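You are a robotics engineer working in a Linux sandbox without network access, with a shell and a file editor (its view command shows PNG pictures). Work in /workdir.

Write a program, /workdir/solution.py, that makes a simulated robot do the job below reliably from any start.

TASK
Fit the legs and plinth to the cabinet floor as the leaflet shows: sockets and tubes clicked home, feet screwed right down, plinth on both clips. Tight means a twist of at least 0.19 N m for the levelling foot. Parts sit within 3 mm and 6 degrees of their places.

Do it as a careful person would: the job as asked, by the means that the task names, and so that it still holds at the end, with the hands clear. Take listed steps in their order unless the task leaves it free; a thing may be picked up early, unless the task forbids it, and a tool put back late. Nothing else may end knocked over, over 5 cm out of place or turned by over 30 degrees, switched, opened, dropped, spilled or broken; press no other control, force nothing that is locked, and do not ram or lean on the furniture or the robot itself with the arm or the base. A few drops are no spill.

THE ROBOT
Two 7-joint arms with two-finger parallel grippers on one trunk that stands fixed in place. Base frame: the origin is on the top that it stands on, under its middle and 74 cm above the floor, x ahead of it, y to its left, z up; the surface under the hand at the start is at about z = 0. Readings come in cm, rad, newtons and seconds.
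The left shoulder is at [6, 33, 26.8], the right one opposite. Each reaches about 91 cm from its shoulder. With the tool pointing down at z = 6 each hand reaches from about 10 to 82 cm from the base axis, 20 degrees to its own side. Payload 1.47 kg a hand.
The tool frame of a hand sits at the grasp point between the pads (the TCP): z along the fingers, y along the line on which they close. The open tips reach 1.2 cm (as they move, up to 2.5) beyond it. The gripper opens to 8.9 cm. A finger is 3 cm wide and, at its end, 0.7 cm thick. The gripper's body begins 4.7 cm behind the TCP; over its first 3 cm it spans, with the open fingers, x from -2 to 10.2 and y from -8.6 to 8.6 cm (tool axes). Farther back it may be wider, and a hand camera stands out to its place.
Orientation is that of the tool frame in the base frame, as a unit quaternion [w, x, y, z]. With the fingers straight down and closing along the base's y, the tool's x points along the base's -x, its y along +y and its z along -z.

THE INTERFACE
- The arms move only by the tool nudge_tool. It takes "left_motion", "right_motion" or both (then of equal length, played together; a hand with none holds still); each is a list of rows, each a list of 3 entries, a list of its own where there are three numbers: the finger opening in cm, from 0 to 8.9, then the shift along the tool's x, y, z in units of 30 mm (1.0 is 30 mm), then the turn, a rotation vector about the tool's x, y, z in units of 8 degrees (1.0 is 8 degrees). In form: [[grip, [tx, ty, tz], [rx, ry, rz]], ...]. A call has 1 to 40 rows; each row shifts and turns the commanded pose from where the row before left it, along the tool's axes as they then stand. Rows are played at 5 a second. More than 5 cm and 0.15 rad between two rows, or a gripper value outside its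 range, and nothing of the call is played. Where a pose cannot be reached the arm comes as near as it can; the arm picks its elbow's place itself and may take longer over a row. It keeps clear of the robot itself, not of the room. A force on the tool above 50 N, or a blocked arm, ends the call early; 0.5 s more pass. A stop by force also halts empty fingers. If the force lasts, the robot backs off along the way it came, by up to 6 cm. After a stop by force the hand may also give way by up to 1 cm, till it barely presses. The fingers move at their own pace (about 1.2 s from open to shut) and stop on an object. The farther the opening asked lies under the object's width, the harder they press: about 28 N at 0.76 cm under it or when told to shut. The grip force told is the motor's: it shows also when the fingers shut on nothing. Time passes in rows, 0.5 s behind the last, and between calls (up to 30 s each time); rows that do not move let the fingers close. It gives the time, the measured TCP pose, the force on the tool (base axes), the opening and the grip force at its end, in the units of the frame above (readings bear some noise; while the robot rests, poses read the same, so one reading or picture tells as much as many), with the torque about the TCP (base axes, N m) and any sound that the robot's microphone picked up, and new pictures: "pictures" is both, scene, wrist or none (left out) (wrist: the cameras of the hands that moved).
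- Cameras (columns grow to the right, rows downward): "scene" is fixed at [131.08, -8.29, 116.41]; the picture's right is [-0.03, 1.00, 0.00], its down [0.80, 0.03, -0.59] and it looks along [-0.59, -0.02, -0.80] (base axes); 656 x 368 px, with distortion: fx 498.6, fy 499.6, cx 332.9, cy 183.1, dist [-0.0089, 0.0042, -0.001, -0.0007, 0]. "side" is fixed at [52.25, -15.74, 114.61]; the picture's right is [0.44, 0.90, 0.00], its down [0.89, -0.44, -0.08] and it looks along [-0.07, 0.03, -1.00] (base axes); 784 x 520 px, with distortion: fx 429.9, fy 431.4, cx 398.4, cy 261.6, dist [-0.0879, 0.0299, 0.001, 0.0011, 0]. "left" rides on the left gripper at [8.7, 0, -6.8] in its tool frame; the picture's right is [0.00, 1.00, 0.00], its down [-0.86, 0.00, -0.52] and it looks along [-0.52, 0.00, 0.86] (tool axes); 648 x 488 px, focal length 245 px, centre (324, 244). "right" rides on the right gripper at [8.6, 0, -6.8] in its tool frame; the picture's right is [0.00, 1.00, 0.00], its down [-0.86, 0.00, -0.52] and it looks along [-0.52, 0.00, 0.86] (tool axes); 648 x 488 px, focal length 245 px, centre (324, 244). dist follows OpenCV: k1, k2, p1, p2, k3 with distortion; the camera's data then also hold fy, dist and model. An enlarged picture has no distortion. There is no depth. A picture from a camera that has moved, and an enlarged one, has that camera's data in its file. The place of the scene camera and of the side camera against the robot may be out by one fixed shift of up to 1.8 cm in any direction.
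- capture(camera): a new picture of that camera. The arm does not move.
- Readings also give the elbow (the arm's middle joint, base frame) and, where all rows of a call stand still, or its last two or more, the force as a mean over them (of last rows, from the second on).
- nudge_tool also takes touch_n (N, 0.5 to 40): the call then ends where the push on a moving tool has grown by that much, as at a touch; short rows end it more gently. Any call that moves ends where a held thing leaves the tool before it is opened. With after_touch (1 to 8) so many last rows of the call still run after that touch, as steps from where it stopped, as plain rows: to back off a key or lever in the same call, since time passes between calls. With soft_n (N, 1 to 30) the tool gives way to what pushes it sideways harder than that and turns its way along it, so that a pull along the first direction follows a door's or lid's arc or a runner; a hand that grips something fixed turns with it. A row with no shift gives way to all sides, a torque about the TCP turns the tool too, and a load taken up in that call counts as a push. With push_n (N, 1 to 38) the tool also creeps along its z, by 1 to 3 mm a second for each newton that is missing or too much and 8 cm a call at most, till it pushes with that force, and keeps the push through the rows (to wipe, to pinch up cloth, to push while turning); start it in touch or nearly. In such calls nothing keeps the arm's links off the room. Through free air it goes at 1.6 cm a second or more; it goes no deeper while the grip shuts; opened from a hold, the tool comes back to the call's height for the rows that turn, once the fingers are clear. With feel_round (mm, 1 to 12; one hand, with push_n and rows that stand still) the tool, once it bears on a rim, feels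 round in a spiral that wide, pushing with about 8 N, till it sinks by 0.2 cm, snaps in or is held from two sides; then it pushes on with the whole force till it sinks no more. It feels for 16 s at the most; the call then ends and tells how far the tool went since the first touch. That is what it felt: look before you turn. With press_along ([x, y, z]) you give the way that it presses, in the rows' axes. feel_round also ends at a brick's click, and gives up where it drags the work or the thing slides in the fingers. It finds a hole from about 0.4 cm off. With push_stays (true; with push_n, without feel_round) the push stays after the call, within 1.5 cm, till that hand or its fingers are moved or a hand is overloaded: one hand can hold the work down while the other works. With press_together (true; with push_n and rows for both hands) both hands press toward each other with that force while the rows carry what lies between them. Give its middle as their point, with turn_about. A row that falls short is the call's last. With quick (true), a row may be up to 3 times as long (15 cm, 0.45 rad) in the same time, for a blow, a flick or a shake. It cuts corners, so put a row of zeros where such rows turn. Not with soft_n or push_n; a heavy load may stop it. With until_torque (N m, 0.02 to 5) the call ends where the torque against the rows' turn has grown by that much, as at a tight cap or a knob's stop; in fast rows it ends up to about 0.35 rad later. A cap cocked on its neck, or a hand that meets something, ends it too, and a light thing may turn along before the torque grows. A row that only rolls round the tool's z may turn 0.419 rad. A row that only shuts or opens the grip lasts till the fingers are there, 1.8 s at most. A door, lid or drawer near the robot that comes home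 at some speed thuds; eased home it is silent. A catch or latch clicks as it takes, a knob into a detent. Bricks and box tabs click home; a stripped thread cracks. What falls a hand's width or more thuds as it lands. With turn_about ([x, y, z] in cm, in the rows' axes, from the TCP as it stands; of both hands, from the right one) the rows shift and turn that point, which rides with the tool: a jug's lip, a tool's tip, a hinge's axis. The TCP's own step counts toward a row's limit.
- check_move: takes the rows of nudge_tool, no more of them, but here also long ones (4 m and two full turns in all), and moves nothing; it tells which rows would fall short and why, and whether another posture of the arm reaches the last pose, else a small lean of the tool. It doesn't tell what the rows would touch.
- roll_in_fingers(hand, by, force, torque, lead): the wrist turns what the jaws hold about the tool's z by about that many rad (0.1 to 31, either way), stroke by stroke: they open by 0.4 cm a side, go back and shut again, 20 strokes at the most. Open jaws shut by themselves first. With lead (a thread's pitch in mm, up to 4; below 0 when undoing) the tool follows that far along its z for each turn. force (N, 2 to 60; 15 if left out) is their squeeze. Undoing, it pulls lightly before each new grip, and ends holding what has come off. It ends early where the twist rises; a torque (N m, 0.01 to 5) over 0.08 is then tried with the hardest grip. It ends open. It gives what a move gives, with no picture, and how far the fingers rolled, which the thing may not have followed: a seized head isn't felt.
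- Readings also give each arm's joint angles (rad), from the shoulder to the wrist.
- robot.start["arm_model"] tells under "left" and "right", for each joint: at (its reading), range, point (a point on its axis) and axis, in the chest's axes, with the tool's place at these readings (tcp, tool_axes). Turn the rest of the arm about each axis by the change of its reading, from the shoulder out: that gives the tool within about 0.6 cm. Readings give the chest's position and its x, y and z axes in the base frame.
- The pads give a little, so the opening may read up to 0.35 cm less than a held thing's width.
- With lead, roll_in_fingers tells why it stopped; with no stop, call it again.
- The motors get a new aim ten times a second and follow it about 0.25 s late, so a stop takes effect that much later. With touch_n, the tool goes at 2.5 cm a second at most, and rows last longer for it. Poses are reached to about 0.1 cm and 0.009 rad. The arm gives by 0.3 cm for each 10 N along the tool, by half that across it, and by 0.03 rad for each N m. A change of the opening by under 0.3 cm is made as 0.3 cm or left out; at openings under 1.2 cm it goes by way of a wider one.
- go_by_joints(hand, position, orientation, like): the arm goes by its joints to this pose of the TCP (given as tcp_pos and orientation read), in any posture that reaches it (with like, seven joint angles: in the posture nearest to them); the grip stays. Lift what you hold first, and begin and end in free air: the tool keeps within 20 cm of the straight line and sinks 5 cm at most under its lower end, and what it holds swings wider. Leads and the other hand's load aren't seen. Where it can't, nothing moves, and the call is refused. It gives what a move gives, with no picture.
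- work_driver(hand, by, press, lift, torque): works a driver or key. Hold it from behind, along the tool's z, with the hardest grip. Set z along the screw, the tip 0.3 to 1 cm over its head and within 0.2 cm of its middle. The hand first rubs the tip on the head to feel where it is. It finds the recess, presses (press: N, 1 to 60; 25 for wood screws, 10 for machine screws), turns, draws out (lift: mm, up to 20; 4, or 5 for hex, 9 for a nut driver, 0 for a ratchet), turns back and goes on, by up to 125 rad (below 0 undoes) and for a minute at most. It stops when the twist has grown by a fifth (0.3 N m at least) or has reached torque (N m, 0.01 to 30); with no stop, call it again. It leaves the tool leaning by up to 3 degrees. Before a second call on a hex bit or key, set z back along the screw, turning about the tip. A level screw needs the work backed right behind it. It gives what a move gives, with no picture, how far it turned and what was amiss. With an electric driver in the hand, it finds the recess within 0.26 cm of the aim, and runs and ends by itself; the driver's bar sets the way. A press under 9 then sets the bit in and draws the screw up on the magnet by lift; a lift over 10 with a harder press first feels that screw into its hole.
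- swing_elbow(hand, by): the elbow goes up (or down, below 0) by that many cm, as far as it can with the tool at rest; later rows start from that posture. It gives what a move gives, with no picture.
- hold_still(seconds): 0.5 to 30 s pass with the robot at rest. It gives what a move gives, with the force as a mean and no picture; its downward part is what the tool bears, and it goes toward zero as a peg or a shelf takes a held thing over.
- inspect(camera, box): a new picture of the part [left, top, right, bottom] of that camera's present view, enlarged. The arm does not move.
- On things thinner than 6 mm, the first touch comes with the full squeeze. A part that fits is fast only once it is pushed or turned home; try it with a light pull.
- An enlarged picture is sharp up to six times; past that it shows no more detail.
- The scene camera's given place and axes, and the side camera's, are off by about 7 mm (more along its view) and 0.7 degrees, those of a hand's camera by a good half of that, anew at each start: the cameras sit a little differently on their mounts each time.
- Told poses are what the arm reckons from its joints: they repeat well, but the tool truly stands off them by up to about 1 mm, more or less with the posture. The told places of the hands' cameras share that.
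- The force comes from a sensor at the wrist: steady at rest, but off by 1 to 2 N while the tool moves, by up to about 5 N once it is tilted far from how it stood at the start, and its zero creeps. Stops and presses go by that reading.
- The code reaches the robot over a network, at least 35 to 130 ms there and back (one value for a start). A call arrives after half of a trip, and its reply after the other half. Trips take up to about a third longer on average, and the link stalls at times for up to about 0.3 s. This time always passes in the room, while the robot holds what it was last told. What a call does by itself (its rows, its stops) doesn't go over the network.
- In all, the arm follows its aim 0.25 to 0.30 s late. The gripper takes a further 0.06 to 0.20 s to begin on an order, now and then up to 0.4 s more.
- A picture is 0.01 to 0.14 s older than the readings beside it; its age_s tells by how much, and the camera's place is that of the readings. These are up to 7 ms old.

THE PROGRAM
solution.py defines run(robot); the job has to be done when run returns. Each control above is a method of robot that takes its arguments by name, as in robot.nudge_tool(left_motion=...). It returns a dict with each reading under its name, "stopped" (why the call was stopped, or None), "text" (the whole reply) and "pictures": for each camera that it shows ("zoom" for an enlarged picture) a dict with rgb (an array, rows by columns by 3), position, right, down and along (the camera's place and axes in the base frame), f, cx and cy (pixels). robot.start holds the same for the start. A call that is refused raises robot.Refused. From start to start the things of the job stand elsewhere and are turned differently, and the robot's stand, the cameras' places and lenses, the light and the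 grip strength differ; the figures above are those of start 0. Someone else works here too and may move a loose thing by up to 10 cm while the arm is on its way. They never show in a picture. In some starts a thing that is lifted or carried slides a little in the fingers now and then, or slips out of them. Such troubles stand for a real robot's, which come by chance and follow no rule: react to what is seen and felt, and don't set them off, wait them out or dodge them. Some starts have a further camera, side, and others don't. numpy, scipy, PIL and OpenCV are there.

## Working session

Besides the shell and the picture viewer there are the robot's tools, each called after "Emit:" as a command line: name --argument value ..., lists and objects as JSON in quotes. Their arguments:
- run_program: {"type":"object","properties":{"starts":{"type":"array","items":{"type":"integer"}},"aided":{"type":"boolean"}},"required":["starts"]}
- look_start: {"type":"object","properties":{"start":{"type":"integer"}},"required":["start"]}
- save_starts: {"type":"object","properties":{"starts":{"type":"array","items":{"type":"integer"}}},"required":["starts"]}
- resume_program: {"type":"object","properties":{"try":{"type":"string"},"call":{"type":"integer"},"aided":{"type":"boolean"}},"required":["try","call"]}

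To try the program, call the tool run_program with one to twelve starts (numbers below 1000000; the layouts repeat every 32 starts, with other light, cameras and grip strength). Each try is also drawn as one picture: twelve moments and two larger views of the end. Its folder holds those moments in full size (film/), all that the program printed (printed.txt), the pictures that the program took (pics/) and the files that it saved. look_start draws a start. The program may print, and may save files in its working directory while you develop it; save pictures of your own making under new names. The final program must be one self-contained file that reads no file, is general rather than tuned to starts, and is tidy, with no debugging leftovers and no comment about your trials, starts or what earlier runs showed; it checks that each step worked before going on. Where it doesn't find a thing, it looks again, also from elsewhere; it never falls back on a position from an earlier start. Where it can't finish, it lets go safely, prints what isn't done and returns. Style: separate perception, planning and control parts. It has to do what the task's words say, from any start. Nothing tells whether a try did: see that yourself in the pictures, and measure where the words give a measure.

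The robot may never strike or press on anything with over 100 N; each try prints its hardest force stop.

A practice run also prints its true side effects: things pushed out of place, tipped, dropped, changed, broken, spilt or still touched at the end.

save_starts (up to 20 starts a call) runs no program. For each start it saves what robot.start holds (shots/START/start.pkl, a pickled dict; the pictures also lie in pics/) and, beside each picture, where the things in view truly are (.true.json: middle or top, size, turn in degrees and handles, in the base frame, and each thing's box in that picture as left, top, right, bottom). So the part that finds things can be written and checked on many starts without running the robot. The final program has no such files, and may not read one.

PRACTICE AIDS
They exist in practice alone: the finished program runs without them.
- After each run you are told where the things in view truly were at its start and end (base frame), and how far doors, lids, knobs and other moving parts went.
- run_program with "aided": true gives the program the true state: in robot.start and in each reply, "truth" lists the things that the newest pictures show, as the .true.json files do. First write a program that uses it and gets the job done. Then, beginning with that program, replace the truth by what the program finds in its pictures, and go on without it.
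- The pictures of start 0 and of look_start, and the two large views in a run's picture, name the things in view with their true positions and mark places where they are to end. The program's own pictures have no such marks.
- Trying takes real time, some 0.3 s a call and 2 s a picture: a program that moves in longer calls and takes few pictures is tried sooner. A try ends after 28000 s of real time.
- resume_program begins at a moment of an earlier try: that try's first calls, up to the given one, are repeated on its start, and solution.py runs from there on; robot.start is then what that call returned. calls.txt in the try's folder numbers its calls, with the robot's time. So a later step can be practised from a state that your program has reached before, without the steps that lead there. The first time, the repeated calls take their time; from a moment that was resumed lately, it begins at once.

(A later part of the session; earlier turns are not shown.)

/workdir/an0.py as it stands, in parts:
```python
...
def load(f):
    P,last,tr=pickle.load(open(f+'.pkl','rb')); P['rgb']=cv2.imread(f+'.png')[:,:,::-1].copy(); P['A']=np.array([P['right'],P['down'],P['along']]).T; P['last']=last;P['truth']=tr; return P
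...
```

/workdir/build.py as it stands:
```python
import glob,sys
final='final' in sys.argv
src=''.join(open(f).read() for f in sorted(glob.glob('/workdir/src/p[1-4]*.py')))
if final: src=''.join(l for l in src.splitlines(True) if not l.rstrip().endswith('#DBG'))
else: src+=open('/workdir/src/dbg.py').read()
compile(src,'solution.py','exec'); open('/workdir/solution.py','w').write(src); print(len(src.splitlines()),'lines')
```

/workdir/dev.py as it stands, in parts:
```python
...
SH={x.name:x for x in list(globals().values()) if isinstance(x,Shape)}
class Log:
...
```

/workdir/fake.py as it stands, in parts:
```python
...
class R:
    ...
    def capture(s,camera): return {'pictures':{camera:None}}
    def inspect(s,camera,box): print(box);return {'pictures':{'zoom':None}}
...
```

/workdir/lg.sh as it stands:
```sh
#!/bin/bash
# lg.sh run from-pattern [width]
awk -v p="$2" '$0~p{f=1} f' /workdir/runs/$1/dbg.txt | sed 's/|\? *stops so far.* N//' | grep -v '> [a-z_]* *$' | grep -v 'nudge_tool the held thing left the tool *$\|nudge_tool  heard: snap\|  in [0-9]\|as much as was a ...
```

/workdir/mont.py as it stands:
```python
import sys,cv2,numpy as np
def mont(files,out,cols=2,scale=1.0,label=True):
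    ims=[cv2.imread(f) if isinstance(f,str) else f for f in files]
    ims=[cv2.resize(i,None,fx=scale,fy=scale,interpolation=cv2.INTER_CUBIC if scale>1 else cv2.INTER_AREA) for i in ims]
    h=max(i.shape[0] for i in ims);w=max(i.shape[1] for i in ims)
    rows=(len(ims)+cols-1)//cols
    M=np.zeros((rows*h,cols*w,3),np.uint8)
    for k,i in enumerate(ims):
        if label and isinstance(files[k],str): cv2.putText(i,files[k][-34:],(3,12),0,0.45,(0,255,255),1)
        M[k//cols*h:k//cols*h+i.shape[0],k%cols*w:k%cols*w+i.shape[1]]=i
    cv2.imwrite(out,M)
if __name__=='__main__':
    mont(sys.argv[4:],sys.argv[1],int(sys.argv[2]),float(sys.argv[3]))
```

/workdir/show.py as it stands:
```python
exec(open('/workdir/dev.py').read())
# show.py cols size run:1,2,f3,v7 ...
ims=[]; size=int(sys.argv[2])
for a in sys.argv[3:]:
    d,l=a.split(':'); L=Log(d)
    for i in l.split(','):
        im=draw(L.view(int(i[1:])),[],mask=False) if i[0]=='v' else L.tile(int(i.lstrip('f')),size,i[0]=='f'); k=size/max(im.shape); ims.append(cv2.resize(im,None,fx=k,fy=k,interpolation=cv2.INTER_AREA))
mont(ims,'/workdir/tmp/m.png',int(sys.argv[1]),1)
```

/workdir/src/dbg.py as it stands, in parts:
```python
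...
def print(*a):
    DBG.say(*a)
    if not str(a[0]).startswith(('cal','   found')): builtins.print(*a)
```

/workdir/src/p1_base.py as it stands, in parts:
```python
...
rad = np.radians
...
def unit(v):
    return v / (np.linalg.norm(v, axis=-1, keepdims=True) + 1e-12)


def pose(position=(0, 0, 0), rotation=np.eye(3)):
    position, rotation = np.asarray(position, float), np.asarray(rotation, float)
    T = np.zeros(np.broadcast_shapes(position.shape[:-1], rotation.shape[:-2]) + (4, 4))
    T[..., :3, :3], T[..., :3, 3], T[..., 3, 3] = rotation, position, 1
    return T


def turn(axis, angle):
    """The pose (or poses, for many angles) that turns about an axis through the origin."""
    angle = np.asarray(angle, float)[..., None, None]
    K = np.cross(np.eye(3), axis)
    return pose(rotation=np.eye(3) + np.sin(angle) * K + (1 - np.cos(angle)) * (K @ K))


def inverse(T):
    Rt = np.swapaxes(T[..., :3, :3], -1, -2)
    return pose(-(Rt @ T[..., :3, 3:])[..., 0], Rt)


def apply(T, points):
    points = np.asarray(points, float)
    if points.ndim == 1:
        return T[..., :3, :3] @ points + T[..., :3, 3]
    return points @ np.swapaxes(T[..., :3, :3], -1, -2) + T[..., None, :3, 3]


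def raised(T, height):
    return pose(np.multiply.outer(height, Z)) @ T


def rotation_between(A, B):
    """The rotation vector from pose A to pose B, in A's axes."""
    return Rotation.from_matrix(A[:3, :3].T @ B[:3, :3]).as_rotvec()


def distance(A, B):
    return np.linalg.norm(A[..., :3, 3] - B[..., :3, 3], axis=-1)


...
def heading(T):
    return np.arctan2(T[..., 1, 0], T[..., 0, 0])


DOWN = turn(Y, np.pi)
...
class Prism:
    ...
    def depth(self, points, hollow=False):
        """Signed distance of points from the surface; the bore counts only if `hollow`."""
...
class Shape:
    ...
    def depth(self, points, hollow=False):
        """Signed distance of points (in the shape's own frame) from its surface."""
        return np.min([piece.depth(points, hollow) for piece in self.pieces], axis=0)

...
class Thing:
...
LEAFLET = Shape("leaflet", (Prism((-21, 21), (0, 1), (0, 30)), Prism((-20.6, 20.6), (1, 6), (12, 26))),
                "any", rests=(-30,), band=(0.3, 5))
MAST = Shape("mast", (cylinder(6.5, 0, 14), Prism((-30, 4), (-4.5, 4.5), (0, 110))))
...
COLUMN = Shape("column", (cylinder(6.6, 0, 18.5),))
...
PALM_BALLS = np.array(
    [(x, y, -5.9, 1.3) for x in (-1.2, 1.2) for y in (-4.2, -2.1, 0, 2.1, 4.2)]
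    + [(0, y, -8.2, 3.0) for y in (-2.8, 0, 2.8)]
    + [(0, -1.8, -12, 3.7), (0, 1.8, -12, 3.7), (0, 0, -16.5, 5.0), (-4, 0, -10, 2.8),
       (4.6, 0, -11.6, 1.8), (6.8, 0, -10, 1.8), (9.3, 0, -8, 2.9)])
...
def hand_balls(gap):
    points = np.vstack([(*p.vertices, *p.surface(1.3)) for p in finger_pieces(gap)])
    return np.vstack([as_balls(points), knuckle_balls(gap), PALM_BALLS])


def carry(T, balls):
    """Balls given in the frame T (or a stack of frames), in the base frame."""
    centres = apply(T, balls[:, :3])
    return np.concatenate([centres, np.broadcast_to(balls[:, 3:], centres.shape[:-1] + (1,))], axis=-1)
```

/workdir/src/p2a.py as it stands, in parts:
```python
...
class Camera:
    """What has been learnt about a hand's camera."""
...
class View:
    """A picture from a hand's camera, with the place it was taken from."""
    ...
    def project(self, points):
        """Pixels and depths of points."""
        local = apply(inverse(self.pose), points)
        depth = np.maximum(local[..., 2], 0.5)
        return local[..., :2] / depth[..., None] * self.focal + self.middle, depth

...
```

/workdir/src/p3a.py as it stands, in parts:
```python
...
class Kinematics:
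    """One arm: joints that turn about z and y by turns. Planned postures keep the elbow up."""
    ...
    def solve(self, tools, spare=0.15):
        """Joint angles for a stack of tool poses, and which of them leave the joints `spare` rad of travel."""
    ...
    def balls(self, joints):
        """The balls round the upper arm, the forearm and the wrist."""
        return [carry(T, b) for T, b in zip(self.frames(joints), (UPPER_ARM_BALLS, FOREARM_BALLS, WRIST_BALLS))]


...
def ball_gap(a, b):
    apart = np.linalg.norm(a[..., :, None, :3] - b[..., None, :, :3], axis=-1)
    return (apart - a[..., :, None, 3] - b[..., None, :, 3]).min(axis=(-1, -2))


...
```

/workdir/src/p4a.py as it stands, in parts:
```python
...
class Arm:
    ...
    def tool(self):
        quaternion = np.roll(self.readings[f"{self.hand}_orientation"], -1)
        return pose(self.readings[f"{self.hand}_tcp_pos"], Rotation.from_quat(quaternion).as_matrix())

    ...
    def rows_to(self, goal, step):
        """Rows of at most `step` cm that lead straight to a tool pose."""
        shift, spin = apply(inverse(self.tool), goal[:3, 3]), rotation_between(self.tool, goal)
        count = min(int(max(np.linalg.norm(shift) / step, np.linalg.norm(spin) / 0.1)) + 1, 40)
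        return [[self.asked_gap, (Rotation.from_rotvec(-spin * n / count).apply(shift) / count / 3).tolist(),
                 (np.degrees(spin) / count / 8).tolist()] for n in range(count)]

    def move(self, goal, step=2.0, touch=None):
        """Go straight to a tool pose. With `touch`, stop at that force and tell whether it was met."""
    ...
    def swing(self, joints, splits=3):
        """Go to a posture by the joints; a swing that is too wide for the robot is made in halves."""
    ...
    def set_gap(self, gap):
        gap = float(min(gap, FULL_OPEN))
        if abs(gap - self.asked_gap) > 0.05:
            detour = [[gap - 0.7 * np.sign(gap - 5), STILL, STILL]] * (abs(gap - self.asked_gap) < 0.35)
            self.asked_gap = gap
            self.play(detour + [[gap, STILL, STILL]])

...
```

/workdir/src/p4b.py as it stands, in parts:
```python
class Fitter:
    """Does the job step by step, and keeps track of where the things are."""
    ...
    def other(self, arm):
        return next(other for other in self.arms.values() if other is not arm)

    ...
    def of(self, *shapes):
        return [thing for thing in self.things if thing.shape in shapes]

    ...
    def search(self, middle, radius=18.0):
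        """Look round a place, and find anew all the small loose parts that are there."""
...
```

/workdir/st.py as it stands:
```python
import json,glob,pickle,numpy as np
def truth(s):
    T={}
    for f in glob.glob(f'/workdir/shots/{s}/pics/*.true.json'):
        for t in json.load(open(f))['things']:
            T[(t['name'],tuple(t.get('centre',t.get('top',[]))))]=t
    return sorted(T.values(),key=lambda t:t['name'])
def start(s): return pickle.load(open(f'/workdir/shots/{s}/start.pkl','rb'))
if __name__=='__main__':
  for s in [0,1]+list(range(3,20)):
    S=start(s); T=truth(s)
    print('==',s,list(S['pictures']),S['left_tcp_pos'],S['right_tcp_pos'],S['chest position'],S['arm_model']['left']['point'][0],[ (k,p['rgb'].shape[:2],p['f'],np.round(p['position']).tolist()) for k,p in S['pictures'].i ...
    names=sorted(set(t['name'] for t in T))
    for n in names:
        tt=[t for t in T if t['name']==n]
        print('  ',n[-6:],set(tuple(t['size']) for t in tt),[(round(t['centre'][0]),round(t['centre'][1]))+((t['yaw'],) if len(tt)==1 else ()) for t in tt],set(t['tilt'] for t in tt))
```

```bash
cd /workdir && cat > solution.py <<'E'
import pickle
def run(robot):
    r=robot.start
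    print({k:v for k,v in r.items() if 'right' in k})
    out={'r':{k:v for k,v in r.items() if k!='pictures'}}
    for c in ('scene','side'):
        try: out[c]=robot.capture(camera=c)['pictures'][c]
        except Exception as e: print(e)
    try:
        out['z']=robot.inspect(camera='scene',box=[120,20,340,190])['pictures']['zoom']
    except Exception as e: print(e)
    pickle.dump(out,open('o.pkl','wb'))
E
python3 - <<'E'
import st
for t in st.truth(4): 
    if 'leaf' in t['name'] or 'rack' in t['name']: print(t)
E
```

```text
(no output)
```

Emit:
resume_program --try "016_start4" --call 230 --aided true

```text
start 4: the program ran to its end; ended at 379 s after 3 calls; force stops 1, the hardest at 50 N; side effects: unit leg1 is still touched; unit base leaflet is still touched; picture: runs/017_start4/film.png
truly, at the start (base frame, cm): plinth clip middle [36.5, 17.9, 1.9], turned 53.0 degrees; plinth clip middle [26.4, 24.2, 1.9], turned 19.0 degrees; plinth board middle [76.3, -33.2, 7.5], turned 45.0 degrees; leg socket middle [30.3, 10.9, 2.1], turned 37.0 degrees; leg tube middle [72.1, -6.2, 1.5], turned 50.0 degrees; levelling foot middle [63.1, -23.2, 2.5], turned 145.0 degrees; leg socket middle [10.2, 14.1, 2.1], turned -124.0 degrees; leg tube middle [84.1, -18.3, 1.5], turned 48.0 degrees; levelling foot middle [55.0, -41.1, 2.5], turned 44.0 degrees; leg socket middle [25.2, 5.8, 2.1], turned -145.0 degrees; leg tube middle [66.4, -16.3, 1.5], turned -92.0 degrees; levelling foot middle [51.6, -31.8, 2.5], turned 158.0 degrees; leg socket middle [15.9, -8.4, 2.1], turned -132.0 degrees; leg tube middle [72.3, -23.5, 1.5], turned -136.0 degrees; levelling foot middle [65.7, -34.2, 2.5], turned 113.0 degrees; cabinet floor panel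 middle [47.5, -4.1, 0.9], turned 135.0 degrees
truly, at the end (base frame, cm): plinth clip middle [36.5, 17.9, 1.9], turned 53.0 degrees; plinth clip middle [26.4, 24.2, 1.9], turned 19.0 degrees; plinth board middle [76.3, -33.2, 7.5], turned 45.0 degrees; leg socket middle [60.9, -4.7, 3.0], turned 45.0 degrees; leg tube middle [46.8, 9.4, 7.6], turned 151.0 degrees; levelling foot middle [63.1, -23.1, 2.5], turned 145.0 degrees; leg socket middle [36.2, -1.2, 3.0], turned -134.0 degrees; leg tube middle [84.2, -18.4, 1.6], turned -39.0 degrees; levelling foot middle [55.0, -41.1, 2.5], turned 44.0 degrees; leg socket middle [50.3, -15.3, 3.0], turned 135.0 degrees; leg tube middle [36.2, -1.2, 7.6], turned -49.0 degrees; levelling foot middle [51.6, -31.8, 2.5], turned 158.0 degrees; leg socket middle [46.8, 9.4, 3.0], turned -135.0 degrees; leg tube middle [72.3, -23.5, 1.5], turned -136.0 degrees; levelling foot middle [65.7, -34.2, 2.5], turned 113.0 degrees; cabinet floor panel middle [47.5, -4.0, 0.9], turned 135.0 degrees
{'right_tcp_pos': [82.74, -18.12, 3.72], 'right_orientation': [0.239, 0.873, 0.411, 0.111], 'right_contact_force': [-0.1, -0.5, 0.4], 'right_mean force': [-0.01, -0.44, 0.24], 'right_torque': [0.03, 0.03, -0.01], 'right_finger_gap': 3.08, 'right_grasp_force': 25.2, 'right_joint angles': [0.305, 1.246, -0.03, 0.757, -0.534, 0.904, -0.295], 'right_elbow': [34.09, -24.29, 31.21], "right joints allow a turn about the tool's z of": [3.665, -2.793], 'the right upper arm leant on something, up to 31 N': ''}
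```

```bash
cd /workdir && ls runs/017_start4/pics && python3 - <<'E'
exec(open('/workdir/dev.py').read())
o=pickle.load(open('runs/017_start4/o.pkl','rb')); print(o.keys())
L=Log('016_start4'); S=st.start(4); K=Kinematics(S['arm_model']['right'],np.array(S['chest position']))
q=np.array(o['r']['right_joint angles']); leaf=[Thing(SH[a],b) for a,b in L.d['end']['things'] if a=='leaflet'][0]
U=K.balls(q)[0]; print(U, leaf.depth(U[:,:3])-U[:,3])
print(apply(leaf.pose,LEAFLET.vertices))
ims=[]
for c in ('z','side'):
    if c in o:
        P=o[c]; v=View(P,Camera(np.eye(4)),0,None); im=np.ascontiguousarray(P['rgb'][:,:,::-1])
        for u in v.project(apply(leaf.pose,LEAFLET.vertices))[0]: cv2.circle(im,tuple(u.astype(int).tolist()),3,(0,0,255),-1)
        ims.append(im); print(im.shape)
mont(ims,'tmp/m.png',2,1)
E
```

```text
265_scene.json
265_scene.png
266_side.json
266_side.png
267_zoom.json
267_zoom.png
dict_keys(['r', 'scene', 'side', 'z'])
[[  6.01 -33.    26.78   6.5 ]
 [  3.91 -26.32  26.78   5.4 ]
 [  8.43 -24.9   28.38   5.4 ]
 [ 12.95 -23.48  29.97   5.4 ]
 [ 15.95 -29.87  30.29   5.  ]
 [ 20.47 -28.45  31.89   5.  ]
 [ 24.99 -27.02  33.48   5.3 ]] [3.7  9.21 6.89 6.11 0.51 3.47 7.45]
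[[ 56.2  -54.52   0.5 ]
 [ 45.16 -64.68  26.48]
 [ 27.76 -23.62   0.5 ]
 [ 16.72 -33.77  26.48]
 [ 55.56 -55.11   0.  ]
 [ 44.53 -65.26  25.98]
 [ 27.12 -24.2    0.  ]
 [ 16.09 -34.36  25.98]
 [ 50.88 -58.88  10.39]
 [ 45.73 -63.62  22.52]
 [ 22.98 -28.56  10.39]
 [ 17.83 -33.3   22.52]
 [ 47.69 -61.81   7.89]
 [ 42.54 -66.55  20.02]
 [ 19.79 -31.49   7.89]
 [ 14.64 -36.23  20.02]]
(373, 656, 3)
(520, 784, 3)
```

View /workdir/tmp/m.png

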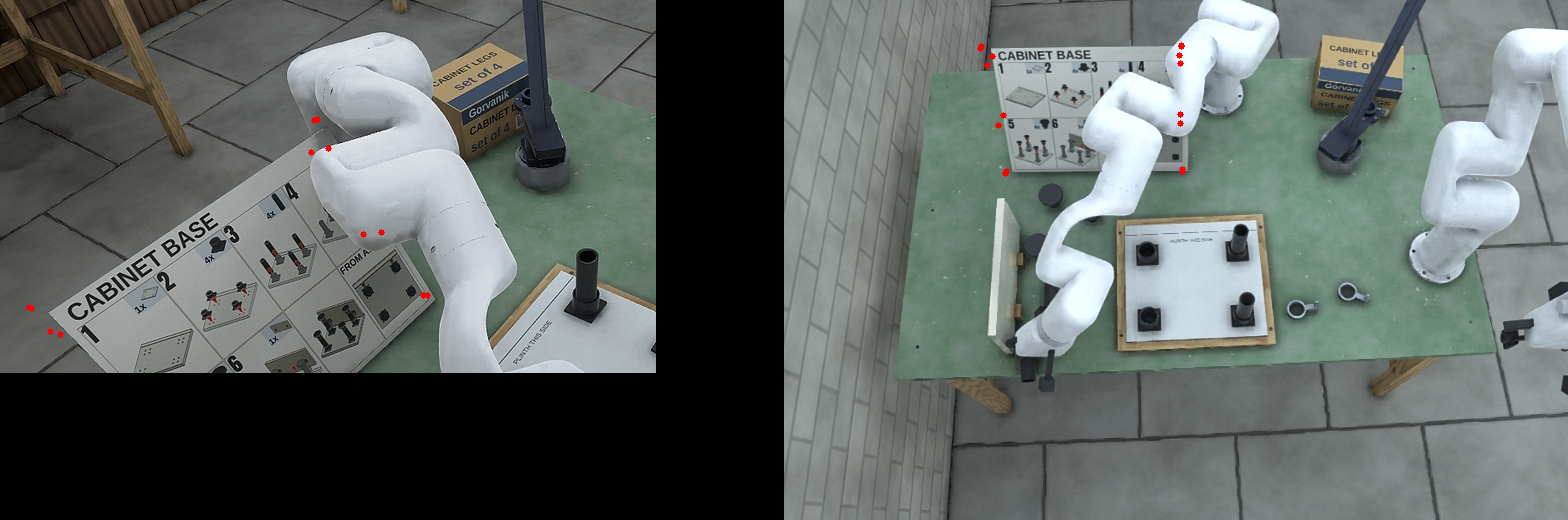

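```bash
cd /workdir && ./lg.sh 016_start13 'CHECKPOINT' | head -26 | tail -14; tail -8 runs/016_start13/calls.txt; grep -n "" runs/016_start13/calls.txt | sed -n '100,112p'; python3 - <<'E'
exec(open('/workdir/dev.py').read())
L=Log('016_start13')
e=L.d['views'][-1]; print(e['hand'],e['joints'],e['tool'])
for a,b in L.d['end']['things']: 
    if a in('socket','panel'): print(a,b[:3,3].round(1),np.degrees(heading(b)).round())
E
```

```text
88 t150 found steady 0.81 free 0.83 moved 0.10
88 t150 held #5 0.81 [0. 0. 0.] [0. 0. 0.] true[-0.07 -0.06 -0.01] tilt 0
88 t150 mate #6 1.00 [0.01 -0.01 -0.] [0. 0. 0.] 
92 t156 enter 1.03 False
98 t165 press 1 -0.95 -1.11 [-0.4, 1.1, 35.2] [-0.01 0.15]
101 t167 seat #7 0.81 [0.03 0.01 0.04] [0. 0. 1.7] true[-0.03 0. 0.01] tilt 0
101 t167 CHECKPOINT socket
101 t167 take socket [18.3 20.9 2.1] right ((0, 3.1, 1.3), '1.00 1.10') [0. 0.]
102 t169 > REFUSED go_by_joints it found no way there; nothing moved
103 t171 > REFUSED go_by_joints it found no way there; nothing moved
104 t173 > REFUSED go_by_joints it found no way there; nothing moved
105 t174 > REFUSED go_by_joints it found no way there; nothing moved
105 t174 Trying again: the robot refused go_by_joints: it found no way there; nothing moved.
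105 t174 take socket [18.3 20.9 2.1] right ((0, 3.1, 1.3), '1.00 1.10') [0. 0.]
102 169.1 s nudge_tool
103 170.7 s go_by_joints
104 172.7 s go_by_joints
105 173.8 s go_by_joints
106 175.9 s go_by_joints
107 177.0 s go_by_joints
108 178.4 s go_by_joints
109 183.4 s go_by_joints
100:100 167.3 s nudge_tool
101:101 167.4 s inspect
102:102 169.1 s nudge_tool
103:103 170.7 s go_by_joints
104:104 172.7 s go_by_joints
105:105 173.8 s go_by_joints
106:106 175.9 s go_by_joints
107:107 177.0 s go_by_joints
108:108 178.4 s go_by_joints
109:109 183.4 s go_by_joints
right [ 0.33 -0.07 -0.05  2.51 -0.01  0.7   0.54] [[  0.97  -0.26  -0.    43.21]
 [ -0.26  -0.97  -0.   -22.49]
 [  0.     0.    -1.    10.54]
 [  0.     0.     0.     1.  ]]
panel [ 40.4 -11.2   0. ] 135.0
socket [ 43.2 -22.5   0.9] 135.0
socket [ 53.8 -11.9   0.9] 135.0
socket [11.8  9.4  0. ] 128.0
socket [18.3 20.9  0. ] -137.0
```

View /workdir/runs/016_start13/film.png

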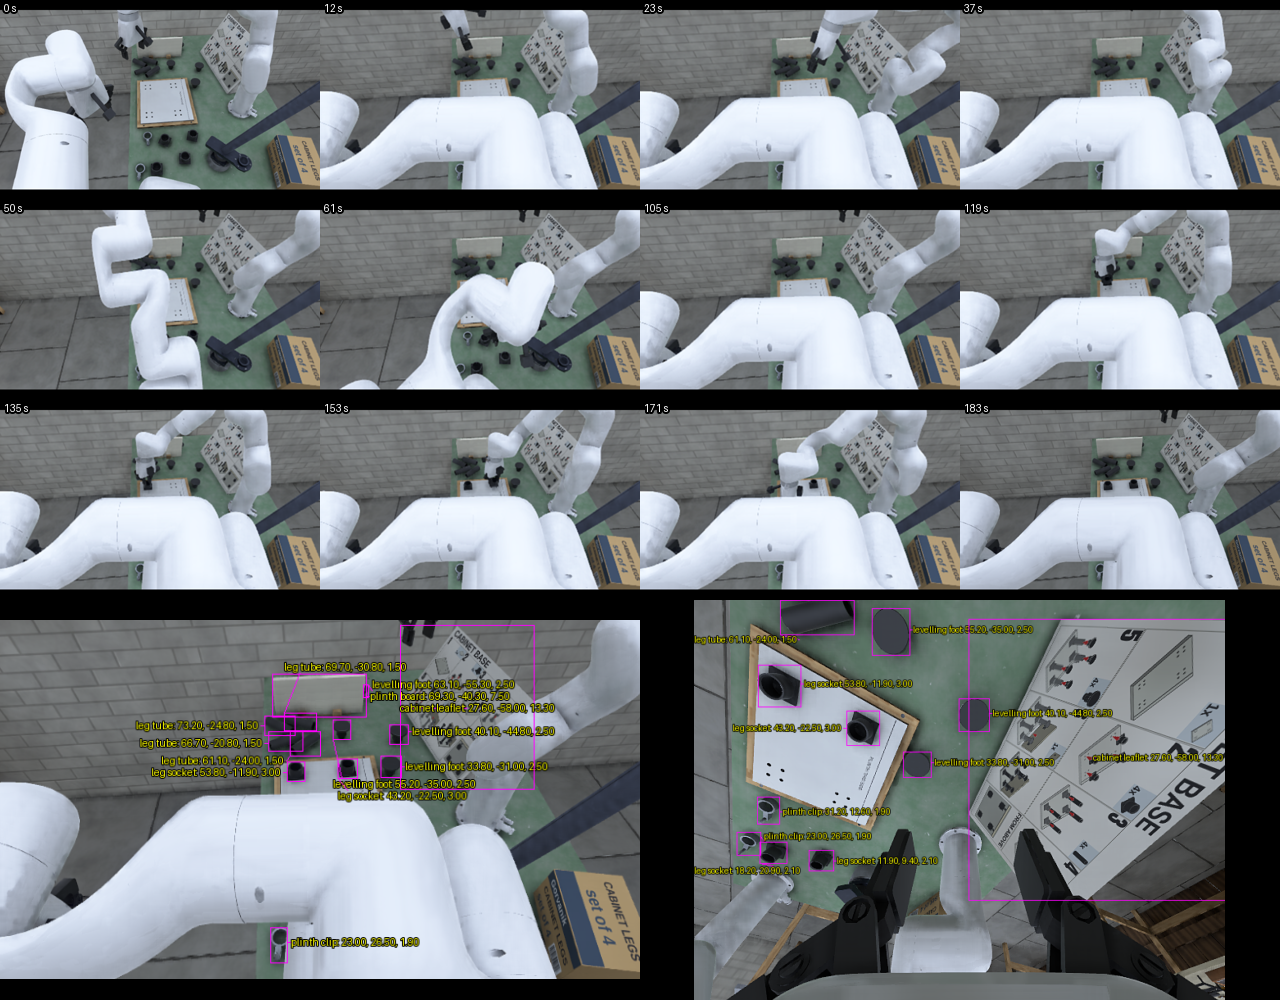

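```bash
cd /workdir && python3 build.py && cat >> solution.py <<'E'
def run(robot):
    F=Fitter(robot); arm=F.arms['right']; P=builtins.print
    P(arm.joints, arm.tool.round(2))
    def chk(arm,goal):
        shift, spin = apply(inverse(arm.tool), goal[:3, 3]), rotation_between(arm.tool, goal)
        t=robot.check_move(**{arm.hand+'_motion':arm.rows_to(goal,1.0)})['text']
        return t
    base=arm.tool.copy()
    for p in ([18.3,20.9,8.5],[10,29,8.5],[0,0,8.5],[0,0,25]):
        g=base.copy(); g[:3,3]=p; P(p,chk(arm,g)[:700])
E
```

```text
1744 lines
```

Emit:
resume_program --try "016_start13" --call 108

```text
start 13: the simulator could not run this start; take another
```

Emit:
resume_program --try "016_start13" --call 101 --aided true

```text
start 13: the program ran to its end; ended at 168 s after 6 calls; force stops 0; side effects: none; picture: runs/019_start13/film.png
truly, at the start (base frame, cm): plinth clip middle [31.2, 12.6, 1.9], turned 46.0 degrees; plinth clip middle [23.0, 26.5, 1.9], turned 34.0 degrees; plinth board middle [69.3, -40.3, 7.5], turned 45.0 degrees; leg socket middle [24.3, 8.3, 2.1], turned 16.0 degrees; leg tube middle [66.7, -20.8, 1.5], turned 68.0 degrees; levelling foot middle [63.1, -55.3, 2.5], turned 45.0 degrees; leg socket middle [18.2, 20.9, 2.1], turned 133.0 degrees; leg tube middle [73.2, -24.8, 1.5], turned 5.0 degrees; levelling foot middle [55.2, -35.0, 2.5], turned 112.0 degrees; leg socket middle [15.6, -2.0, 2.1], turned 26.0 degrees; leg tube middle [61.1, -24.0, 1.5], turned 86.0 degrees; levelling foot middle [33.8, -31.0, 2.5], turned -146.0 degrees; leg socket middle [11.9, 9.4, 2.1], turned 38.0 degrees; leg tube middle [69.7, -30.8, 1.5], turned 14.0 degrees; levelling foot middle [40.1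, -44.8, 2.5], turned -67.0 degrees; cabinet floor panel middle [40.4, -11.2, 0.9], turned 135.0 degrees
truly, at the end (base frame, cm): plinth clip middle [31.2, 12.6, 1.9], turned 46.0 degrees; plinth clip middle [23.0, 26.5, 1.9], turned 34.0 degrees; plinth board middle [69.3, -40.3, 7.5], turned 45.0 degrees; leg socket middle [53.8, -11.9, 3.0], turned -45.0 degrees; leg tube middle [66.7, -20.8, 1.5], turned 68.0 degrees; levelling foot middle [63.1, -55.3, 2.5], turned 45.0 degrees; leg socket middle [18.2, 20.9, 2.1], turned 133.0 degrees; leg tube middle [73.2, -24.8, 1.5], turned 5.0 degrees; levelling foot middle [55.2, -35.0, 2.5], turned 112.0 degrees; leg socket middle [43.2, -22.5, 3.0], turned -45.0 degrees; leg tube middle [61.1, -24.0, 1.5], turned 86.0 degrees; levelling foot middle [33.8, -31.0, 2.5], turned -146.0 degrees; leg socket middle [11.9, 9.4, 2.1], turned 38.0 degrees; leg tube middle [69.7, -30.8, 1.5], turned 14.0 degrees; levelling foot middle [40.1, -44.8, 2.5], turned -67.0 degrees; cabinet floor panel middle [40.4, -11.2, 0.9], turned 135.0 degrees
[ 0.326 -0.073 -0.051  2.513 -0.009  0.703  0.541] [[  0.97  -0.26  -0.    43.23]
 [ -0.26  -0.97  -0.   -22.5 ]
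 [  0.     0.    -1.    10.56]
 [  0.     0.     0.     1.  ]]
[18.3, 20.9, 8.5] right hand would fall short: row 40 (row 40: the arm would meet the other arm; short by 0.3 cm and 0.0 rad; no clear posture reaches the last pose from here; it does with the tool turned by [0.244, -0.07, 0.0] rad about the base axes)
[10, 29, 8.5] right hand would fall short: row 33, 34, 35, 36, 37, 38, 39, 40 (row 33: the arm would meet the other arm; short by 1.5 cm and 0.0 rad; no clear posture reaches the last pose from here)
[0, 0, 8.5] right hand would fall short: row 36, 37, 38, 39, 40 (row 36: the arm would meet the robot's body; short by 1.1 cm and 0.0 rad; no clear posture reaches the last pose from here)
[0, 0, 25] right hand would fall short: row 39, 40 (row 39: the arm would meet the robot's body; short by 0.7 cm and 0.0 rad; no clear posture reaches the last pose from here; it does with the tool turned by [-0.244, 0.07, 0.0] rad about the base axes)
```

```bash
cd /workdir && python3 build.py && cat >> solution.py <<'E'
import re
def run(robot):
    F=Fitter(robot); P=builtins.print; rng=np.random.default_rng(1); out=[]
    for hand in ('right','left'):
        arm=F.arms[hand]; other=F.other(arm)
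        if hand=='right':
            arm.move(raised(arm.tool,15)); arm.set_gap(6.)
            arm.swing(arm.kinematics.solve((pose([30,5,20])@turn(Z,rad(230))@DOWN)[None])[0][0])
        else:
            other.swing(other.kinematics.solve((pose([40,-10,35])@turn(Z,rad(200))@DOWN)[None])[0][0]); other.swing(other.parked); arm.set_gap(6.)
            arm.swing(arm.kinematics.solve((pose([30,5,22])@turn(Z,rad(130))@DOWN)[None])[0][0])
        base=arm.tool.copy()
        for n in range(70):
            to=np.array([6,33,0]) if n%2 else np.zeros(3)
            g=pose(to+[rng.uniform(-3,8),rng.uniform(-8,8),rng.choice([4,4,9,20,30])])@turn(unit(np.r_[rng.normal(size=2),0]),rng.choice([0,0,.3,.5]))@turn(Z,rng.uniform(-2,2))@pose(rotation=base[:3,:3])
            rows=arm.rows_to(g,0.5)
            t=robot.check_move(**{arm.hand+'_motion':rows})['text']
            out.append((hand,base,g,len(rows),t,other.joints))
    pickle.dump(out,open('o.pkl','wb'))
E
```

```text
1744 lines
```

Emit:
resume_program --try "016_start13" --call 101 --aided true

```text
start 13: the program ran to its end; ended at 194 s after 149 calls; force stops 0; side effects: none; picture: runs/020_start13/film.png
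truly, at the start (base frame, cm): plinth clip middle [31.2, 12.6, 1.9], turned 46.0 degrees; plinth clip middle [23.0, 26.5, 1.9], turned 34.0 degrees; plinth board middle [69.3, -40.3, 7.5], turned 45.0 degrees; leg socket middle [24.3, 8.3, 2.1], turned 16.0 degrees; leg tube middle [66.7, -20.8, 1.5], turned 68.0 degrees; levelling foot middle [63.1, -55.3, 2.5], turned 45.0 degrees; leg socket middle [18.2, 20.9, 2.1], turned 133.0 degrees; leg tube middle [73.2, -24.8, 1.5], turned 5.0 degrees; levelling foot middle [55.2, -35.0, 2.5], turned 112.0 degrees; leg socket middle [15.6, -2.0, 2.1], turned 26.0 degrees; leg tube middle [61.1, -24.0, 1.5], turned 86.0 degrees; levelling foot middle [33.8, -31.0, 2.5], turned -146.0 degrees; leg socket middle [11.9, 9.4, 2.1], turned 38.0 degrees; leg tube middle [69.7, -30.8, 1.5], turned 14.0 degrees; levelling foot middle [40.1, -44.8, 2.5], turned -67.0 degrees; cabinet floor panel middle [40.4, -11.2, 0.9], turned 135.0 degrees
truly, at the end (base frame, cm): plinth clip middle [31.2, 12.6, 1.9], turned 46.0 degrees; plinth clip middle [23.0, 26.5, 1.9], turned 34.0 degrees; plinth board middle [69.3, -40.3, 7.5], turned 45.0 degrees; leg socket middle [53.8, -11.9, 3.0], turned -45.0 degrees; leg tube middle [66.7, -20.8, 1.5], turned 68.0 degrees; levelling foot middle [63.1, -55.3, 2.5], turned 45.0 degrees; leg socket middle [18.2, 20.9, 2.1], turned 133.0 degrees; leg tube middle [73.2, -24.8, 1.5], turned 5.0 degrees; levelling foot middle [55.2, -35.0, 2.5], turned 112.0 degrees; leg socket middle [43.2, -22.5, 3.0], turned -45.0 degrees; leg tube middle [61.1, -24.0, 1.5], turned 86.0 degrees; levelling foot middle [33.8, -31.0, 2.5], turned -146.0 degrees; leg socket middle [11.9, 9.4, 2.1], turned 38.0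 degrees; leg tube middle [69.7, -30.8, 1.5], turned 14.0 degrees; levelling foot middle [40.1, -44.8, 2.5], turned -67.0 degrees; cabinet floor panel middle [40.4, -11.2, 0.9], turned 135.0 degrees
```

```bash
cd /workdir && cat > tmp/sc.py <<'E'
exec(open('/workdir/dev.py').read())
o=pickle.load(open('runs/020_start13/o.pkl','rb'))
class R: start=st.start(13)
exec(open('src/dbg.py').read()); F=Fitter(R); P=builtins.print
rows=[]
for hand,base,g,n,t,oj in o:
    m=re.search(r'\(row (\d+): ([^;]*); short by ([\d.]+) cm',t)
    if not m: continue
    k=int(m[1]); f=k/n-float(m[3])/distance(base,g)
    T=pose(base[:3,3]+(g-base)[:3,3]*f, base[:3,:3]@Rotation.from_rotvec(rotation_between(base,g)*f).as_matrix())
    arm=F.arms[hand]; q,ok=arm.kinematics.solve(T[None],0); q=q[0]
    parts=arm.kinematics.balls(q)+[carry(T,PALM_BALLS),carry(T,hand_balls(6.)[:-len(PALM_BALLS)])]
    gap=lambda th:np.array([(th.depth(b[:,:3])-b[:,3]).min() for b in parts[1:]])
    mast,col=gap(F.of(MAST)[0]),gap(F.of(COLUMN)[0])
    ob=F.arms['left'].kinematics.balls(oj if hand=='right' else q)[0]
    oth=np.array([ball_gap(b,ob) for b in parts[2:]])
    rows.append((hand[0],m[2][-12:],round(T[2,3]),'mast %.1f/%d col %.1f/%d up %.1f/%d'%(mast.min(),mast.argmin(),col.min(),col.argmin(),oth.min(),oth.argmin()+1),T))
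if __name__=='__main__':
  for r in sorted(rows,key=lambda r:r[:3])[::2]: P(*r[:4])
E
python3 tmp/sc.py
```

```text
l he shoulder) 9 mast 12.6/3 col 1.9/2 up -1.8/1
l he shoulder) 9 mast 14.9/1 col 1.7/3 up -1.7/1
l he shoulder) 9 mast 15.2/1 col 2.4/2 up -1.7/1
l he shoulder) 10 mast 12.7/3 col 0.9/2 up -1.4/1
l he shoulder) 10 mast 16.3/1 col 1.1/2 up -1.6/1
l he shoulder) 11 mast 14.8/3 col 1.1/2 up -1.3/1
l he shoulder) 11 mast 15.7/1 col 1.1/2 up -1.2/1
l he shoulder) 12 mast 15.0/3 col 1.5/2 up -1.1/1
l robot's body 5 mast -6.9/1 col 19.7/1 up 17.5/1
l robot's body 6 mast -7.0/1 col 21.6/1 up 19.0/1
l robot's body 7 mast -7.3/1 col 21.3/1 up 18.3/1
l robot's body 7 mast -5.8/1 col 19.9/1 up 16.7/1
l robot's body 7 mast -4.4/1 col 18.9/1 up 15.5/1
l robot's body 8 mast -3.5/3 col 14.5/1 up 9.6/1
l robot's body 8 mast -4.2/1 col 18.5/1 up 14.7/1
l robot's body 8 mast -5.5/2 col 8.7/1 up 4.8/1
l robot's body 8 mast -4.4/2 col 15.5/1 up 10.7/1
l robot's body 9 mast -3.4/3 col 17.5/1 up 13.7/1
l robot's body 12 mast -3.9/3 col 19.0/2 up 14.0/1
l robot's body 13 mast 16.7/1 col 1.8/2 up -0.2/1
l robot's body 13 mast 16.8/1 col 1.2/2 up -0.2/1
l robot's body 15 mast 16.9/1 col 4.0/2 up -0.5/1
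l robot's body 20 mast 16.7/1 col 1.7/3 up -0.5/2
l robot's body 21 mast 13.5/3 col 5.3/3 up -0.2/2
l robot's body 27 mast 15.2/1 col 8.1/3 up 0.9/3
l robot's body 28 mast 13.9/0 col 7.0/3 up 1.3/3
l robot's body 29 mast 9.2/2 col 7.9/3 up 0.3/3
l robot's body 29 mast 16.2/1 col 7.8/3 up 0.2/3
l robot's body 30 mast -5.4/3 col 19.4/3 up 15.8/3
r he other arm 7 mast 1.9/0 col 1.9/2 up 5.4/2
r he other arm 9 mast -0.1/1 col 1.6/3 up 6.3/2
r he other arm 10 mast 3.2/0 col 4.8/2 up 6.2/2
r he other arm 11 mast 4.3/0 col 1.3/2 up 3.2/2
r he other arm 12 mast 3.6/0 col 4.6/2 up 5.9/2
r he other arm 12 mast 2.9/0 col 5.3/3 up 6.8/2
r he other arm 13 mast 3.1/0 col 5.8/3 up 6.7/2
r he other arm 14 mast 2.6/0 col 6.5/3 up 7.9/3
r he other arm 14 mast 4.1/0 col 4.8/3 up 5.6/3
r he other arm 14 mast 2.9/0 col 6.3/3 up 6.8/2
r he other arm 14 mast 3.3/0 col 4.2/3 up 5.8/3
r he other arm 20 mast 4.9/0 col 9.8/3 up 7.6/3
r he other arm 20 mast 3.3/0 col 9.6/3 up 7.2/2
r he other arm 20 mast 3.9/0 col 8.8/3 up 7.2/2
r he other arm 24 mast 4.5/0 col 11.8/3 up 7.7/3
r he other arm 24 mast 4.4/0 col 11.4/3 up 7.7/3
r he other arm 26 mast 1.9/0 col 7.9/3 up 4.6/2
r robot's body 5 mast -2.8/1 col 13.9/1 up 10.9/1
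r robot's body 6 mast -8.6/1 col 11.4/2 up 9.3/1
r robot's body 6 mast -4.8/1 col 17.7/3 up 16.3/1
r robot's body 7 mast -7.8/1 col 9.3/2 up 11.3/1
r robot's body 7 mast -3.8/3 col 16.6/2 up 19.0/1
r robot's body 8 mast -4.5/2 col 21.1/2 up 20.3/1
r robot's body 9 mast -6.8/1 col 10.2/2 up 12.2/1
r robot's body 11 mast -4.9/1 col 23.0/3 up 19.4/1
r robot's body 20 mast -7.3/1 col 18.1/2 up 12.3/1
r robot's body 20 mast -9.3/1 col 22.6/3 up 12.7/1
r robot's body 29 mast -9.4/1 col 24.8/3 up 14.6/2
```

```bash
cd /workdir
python3 show.py 4 400 016_start0:f39,f43 016_start4:f41,f46
```

```text
(no output)
```

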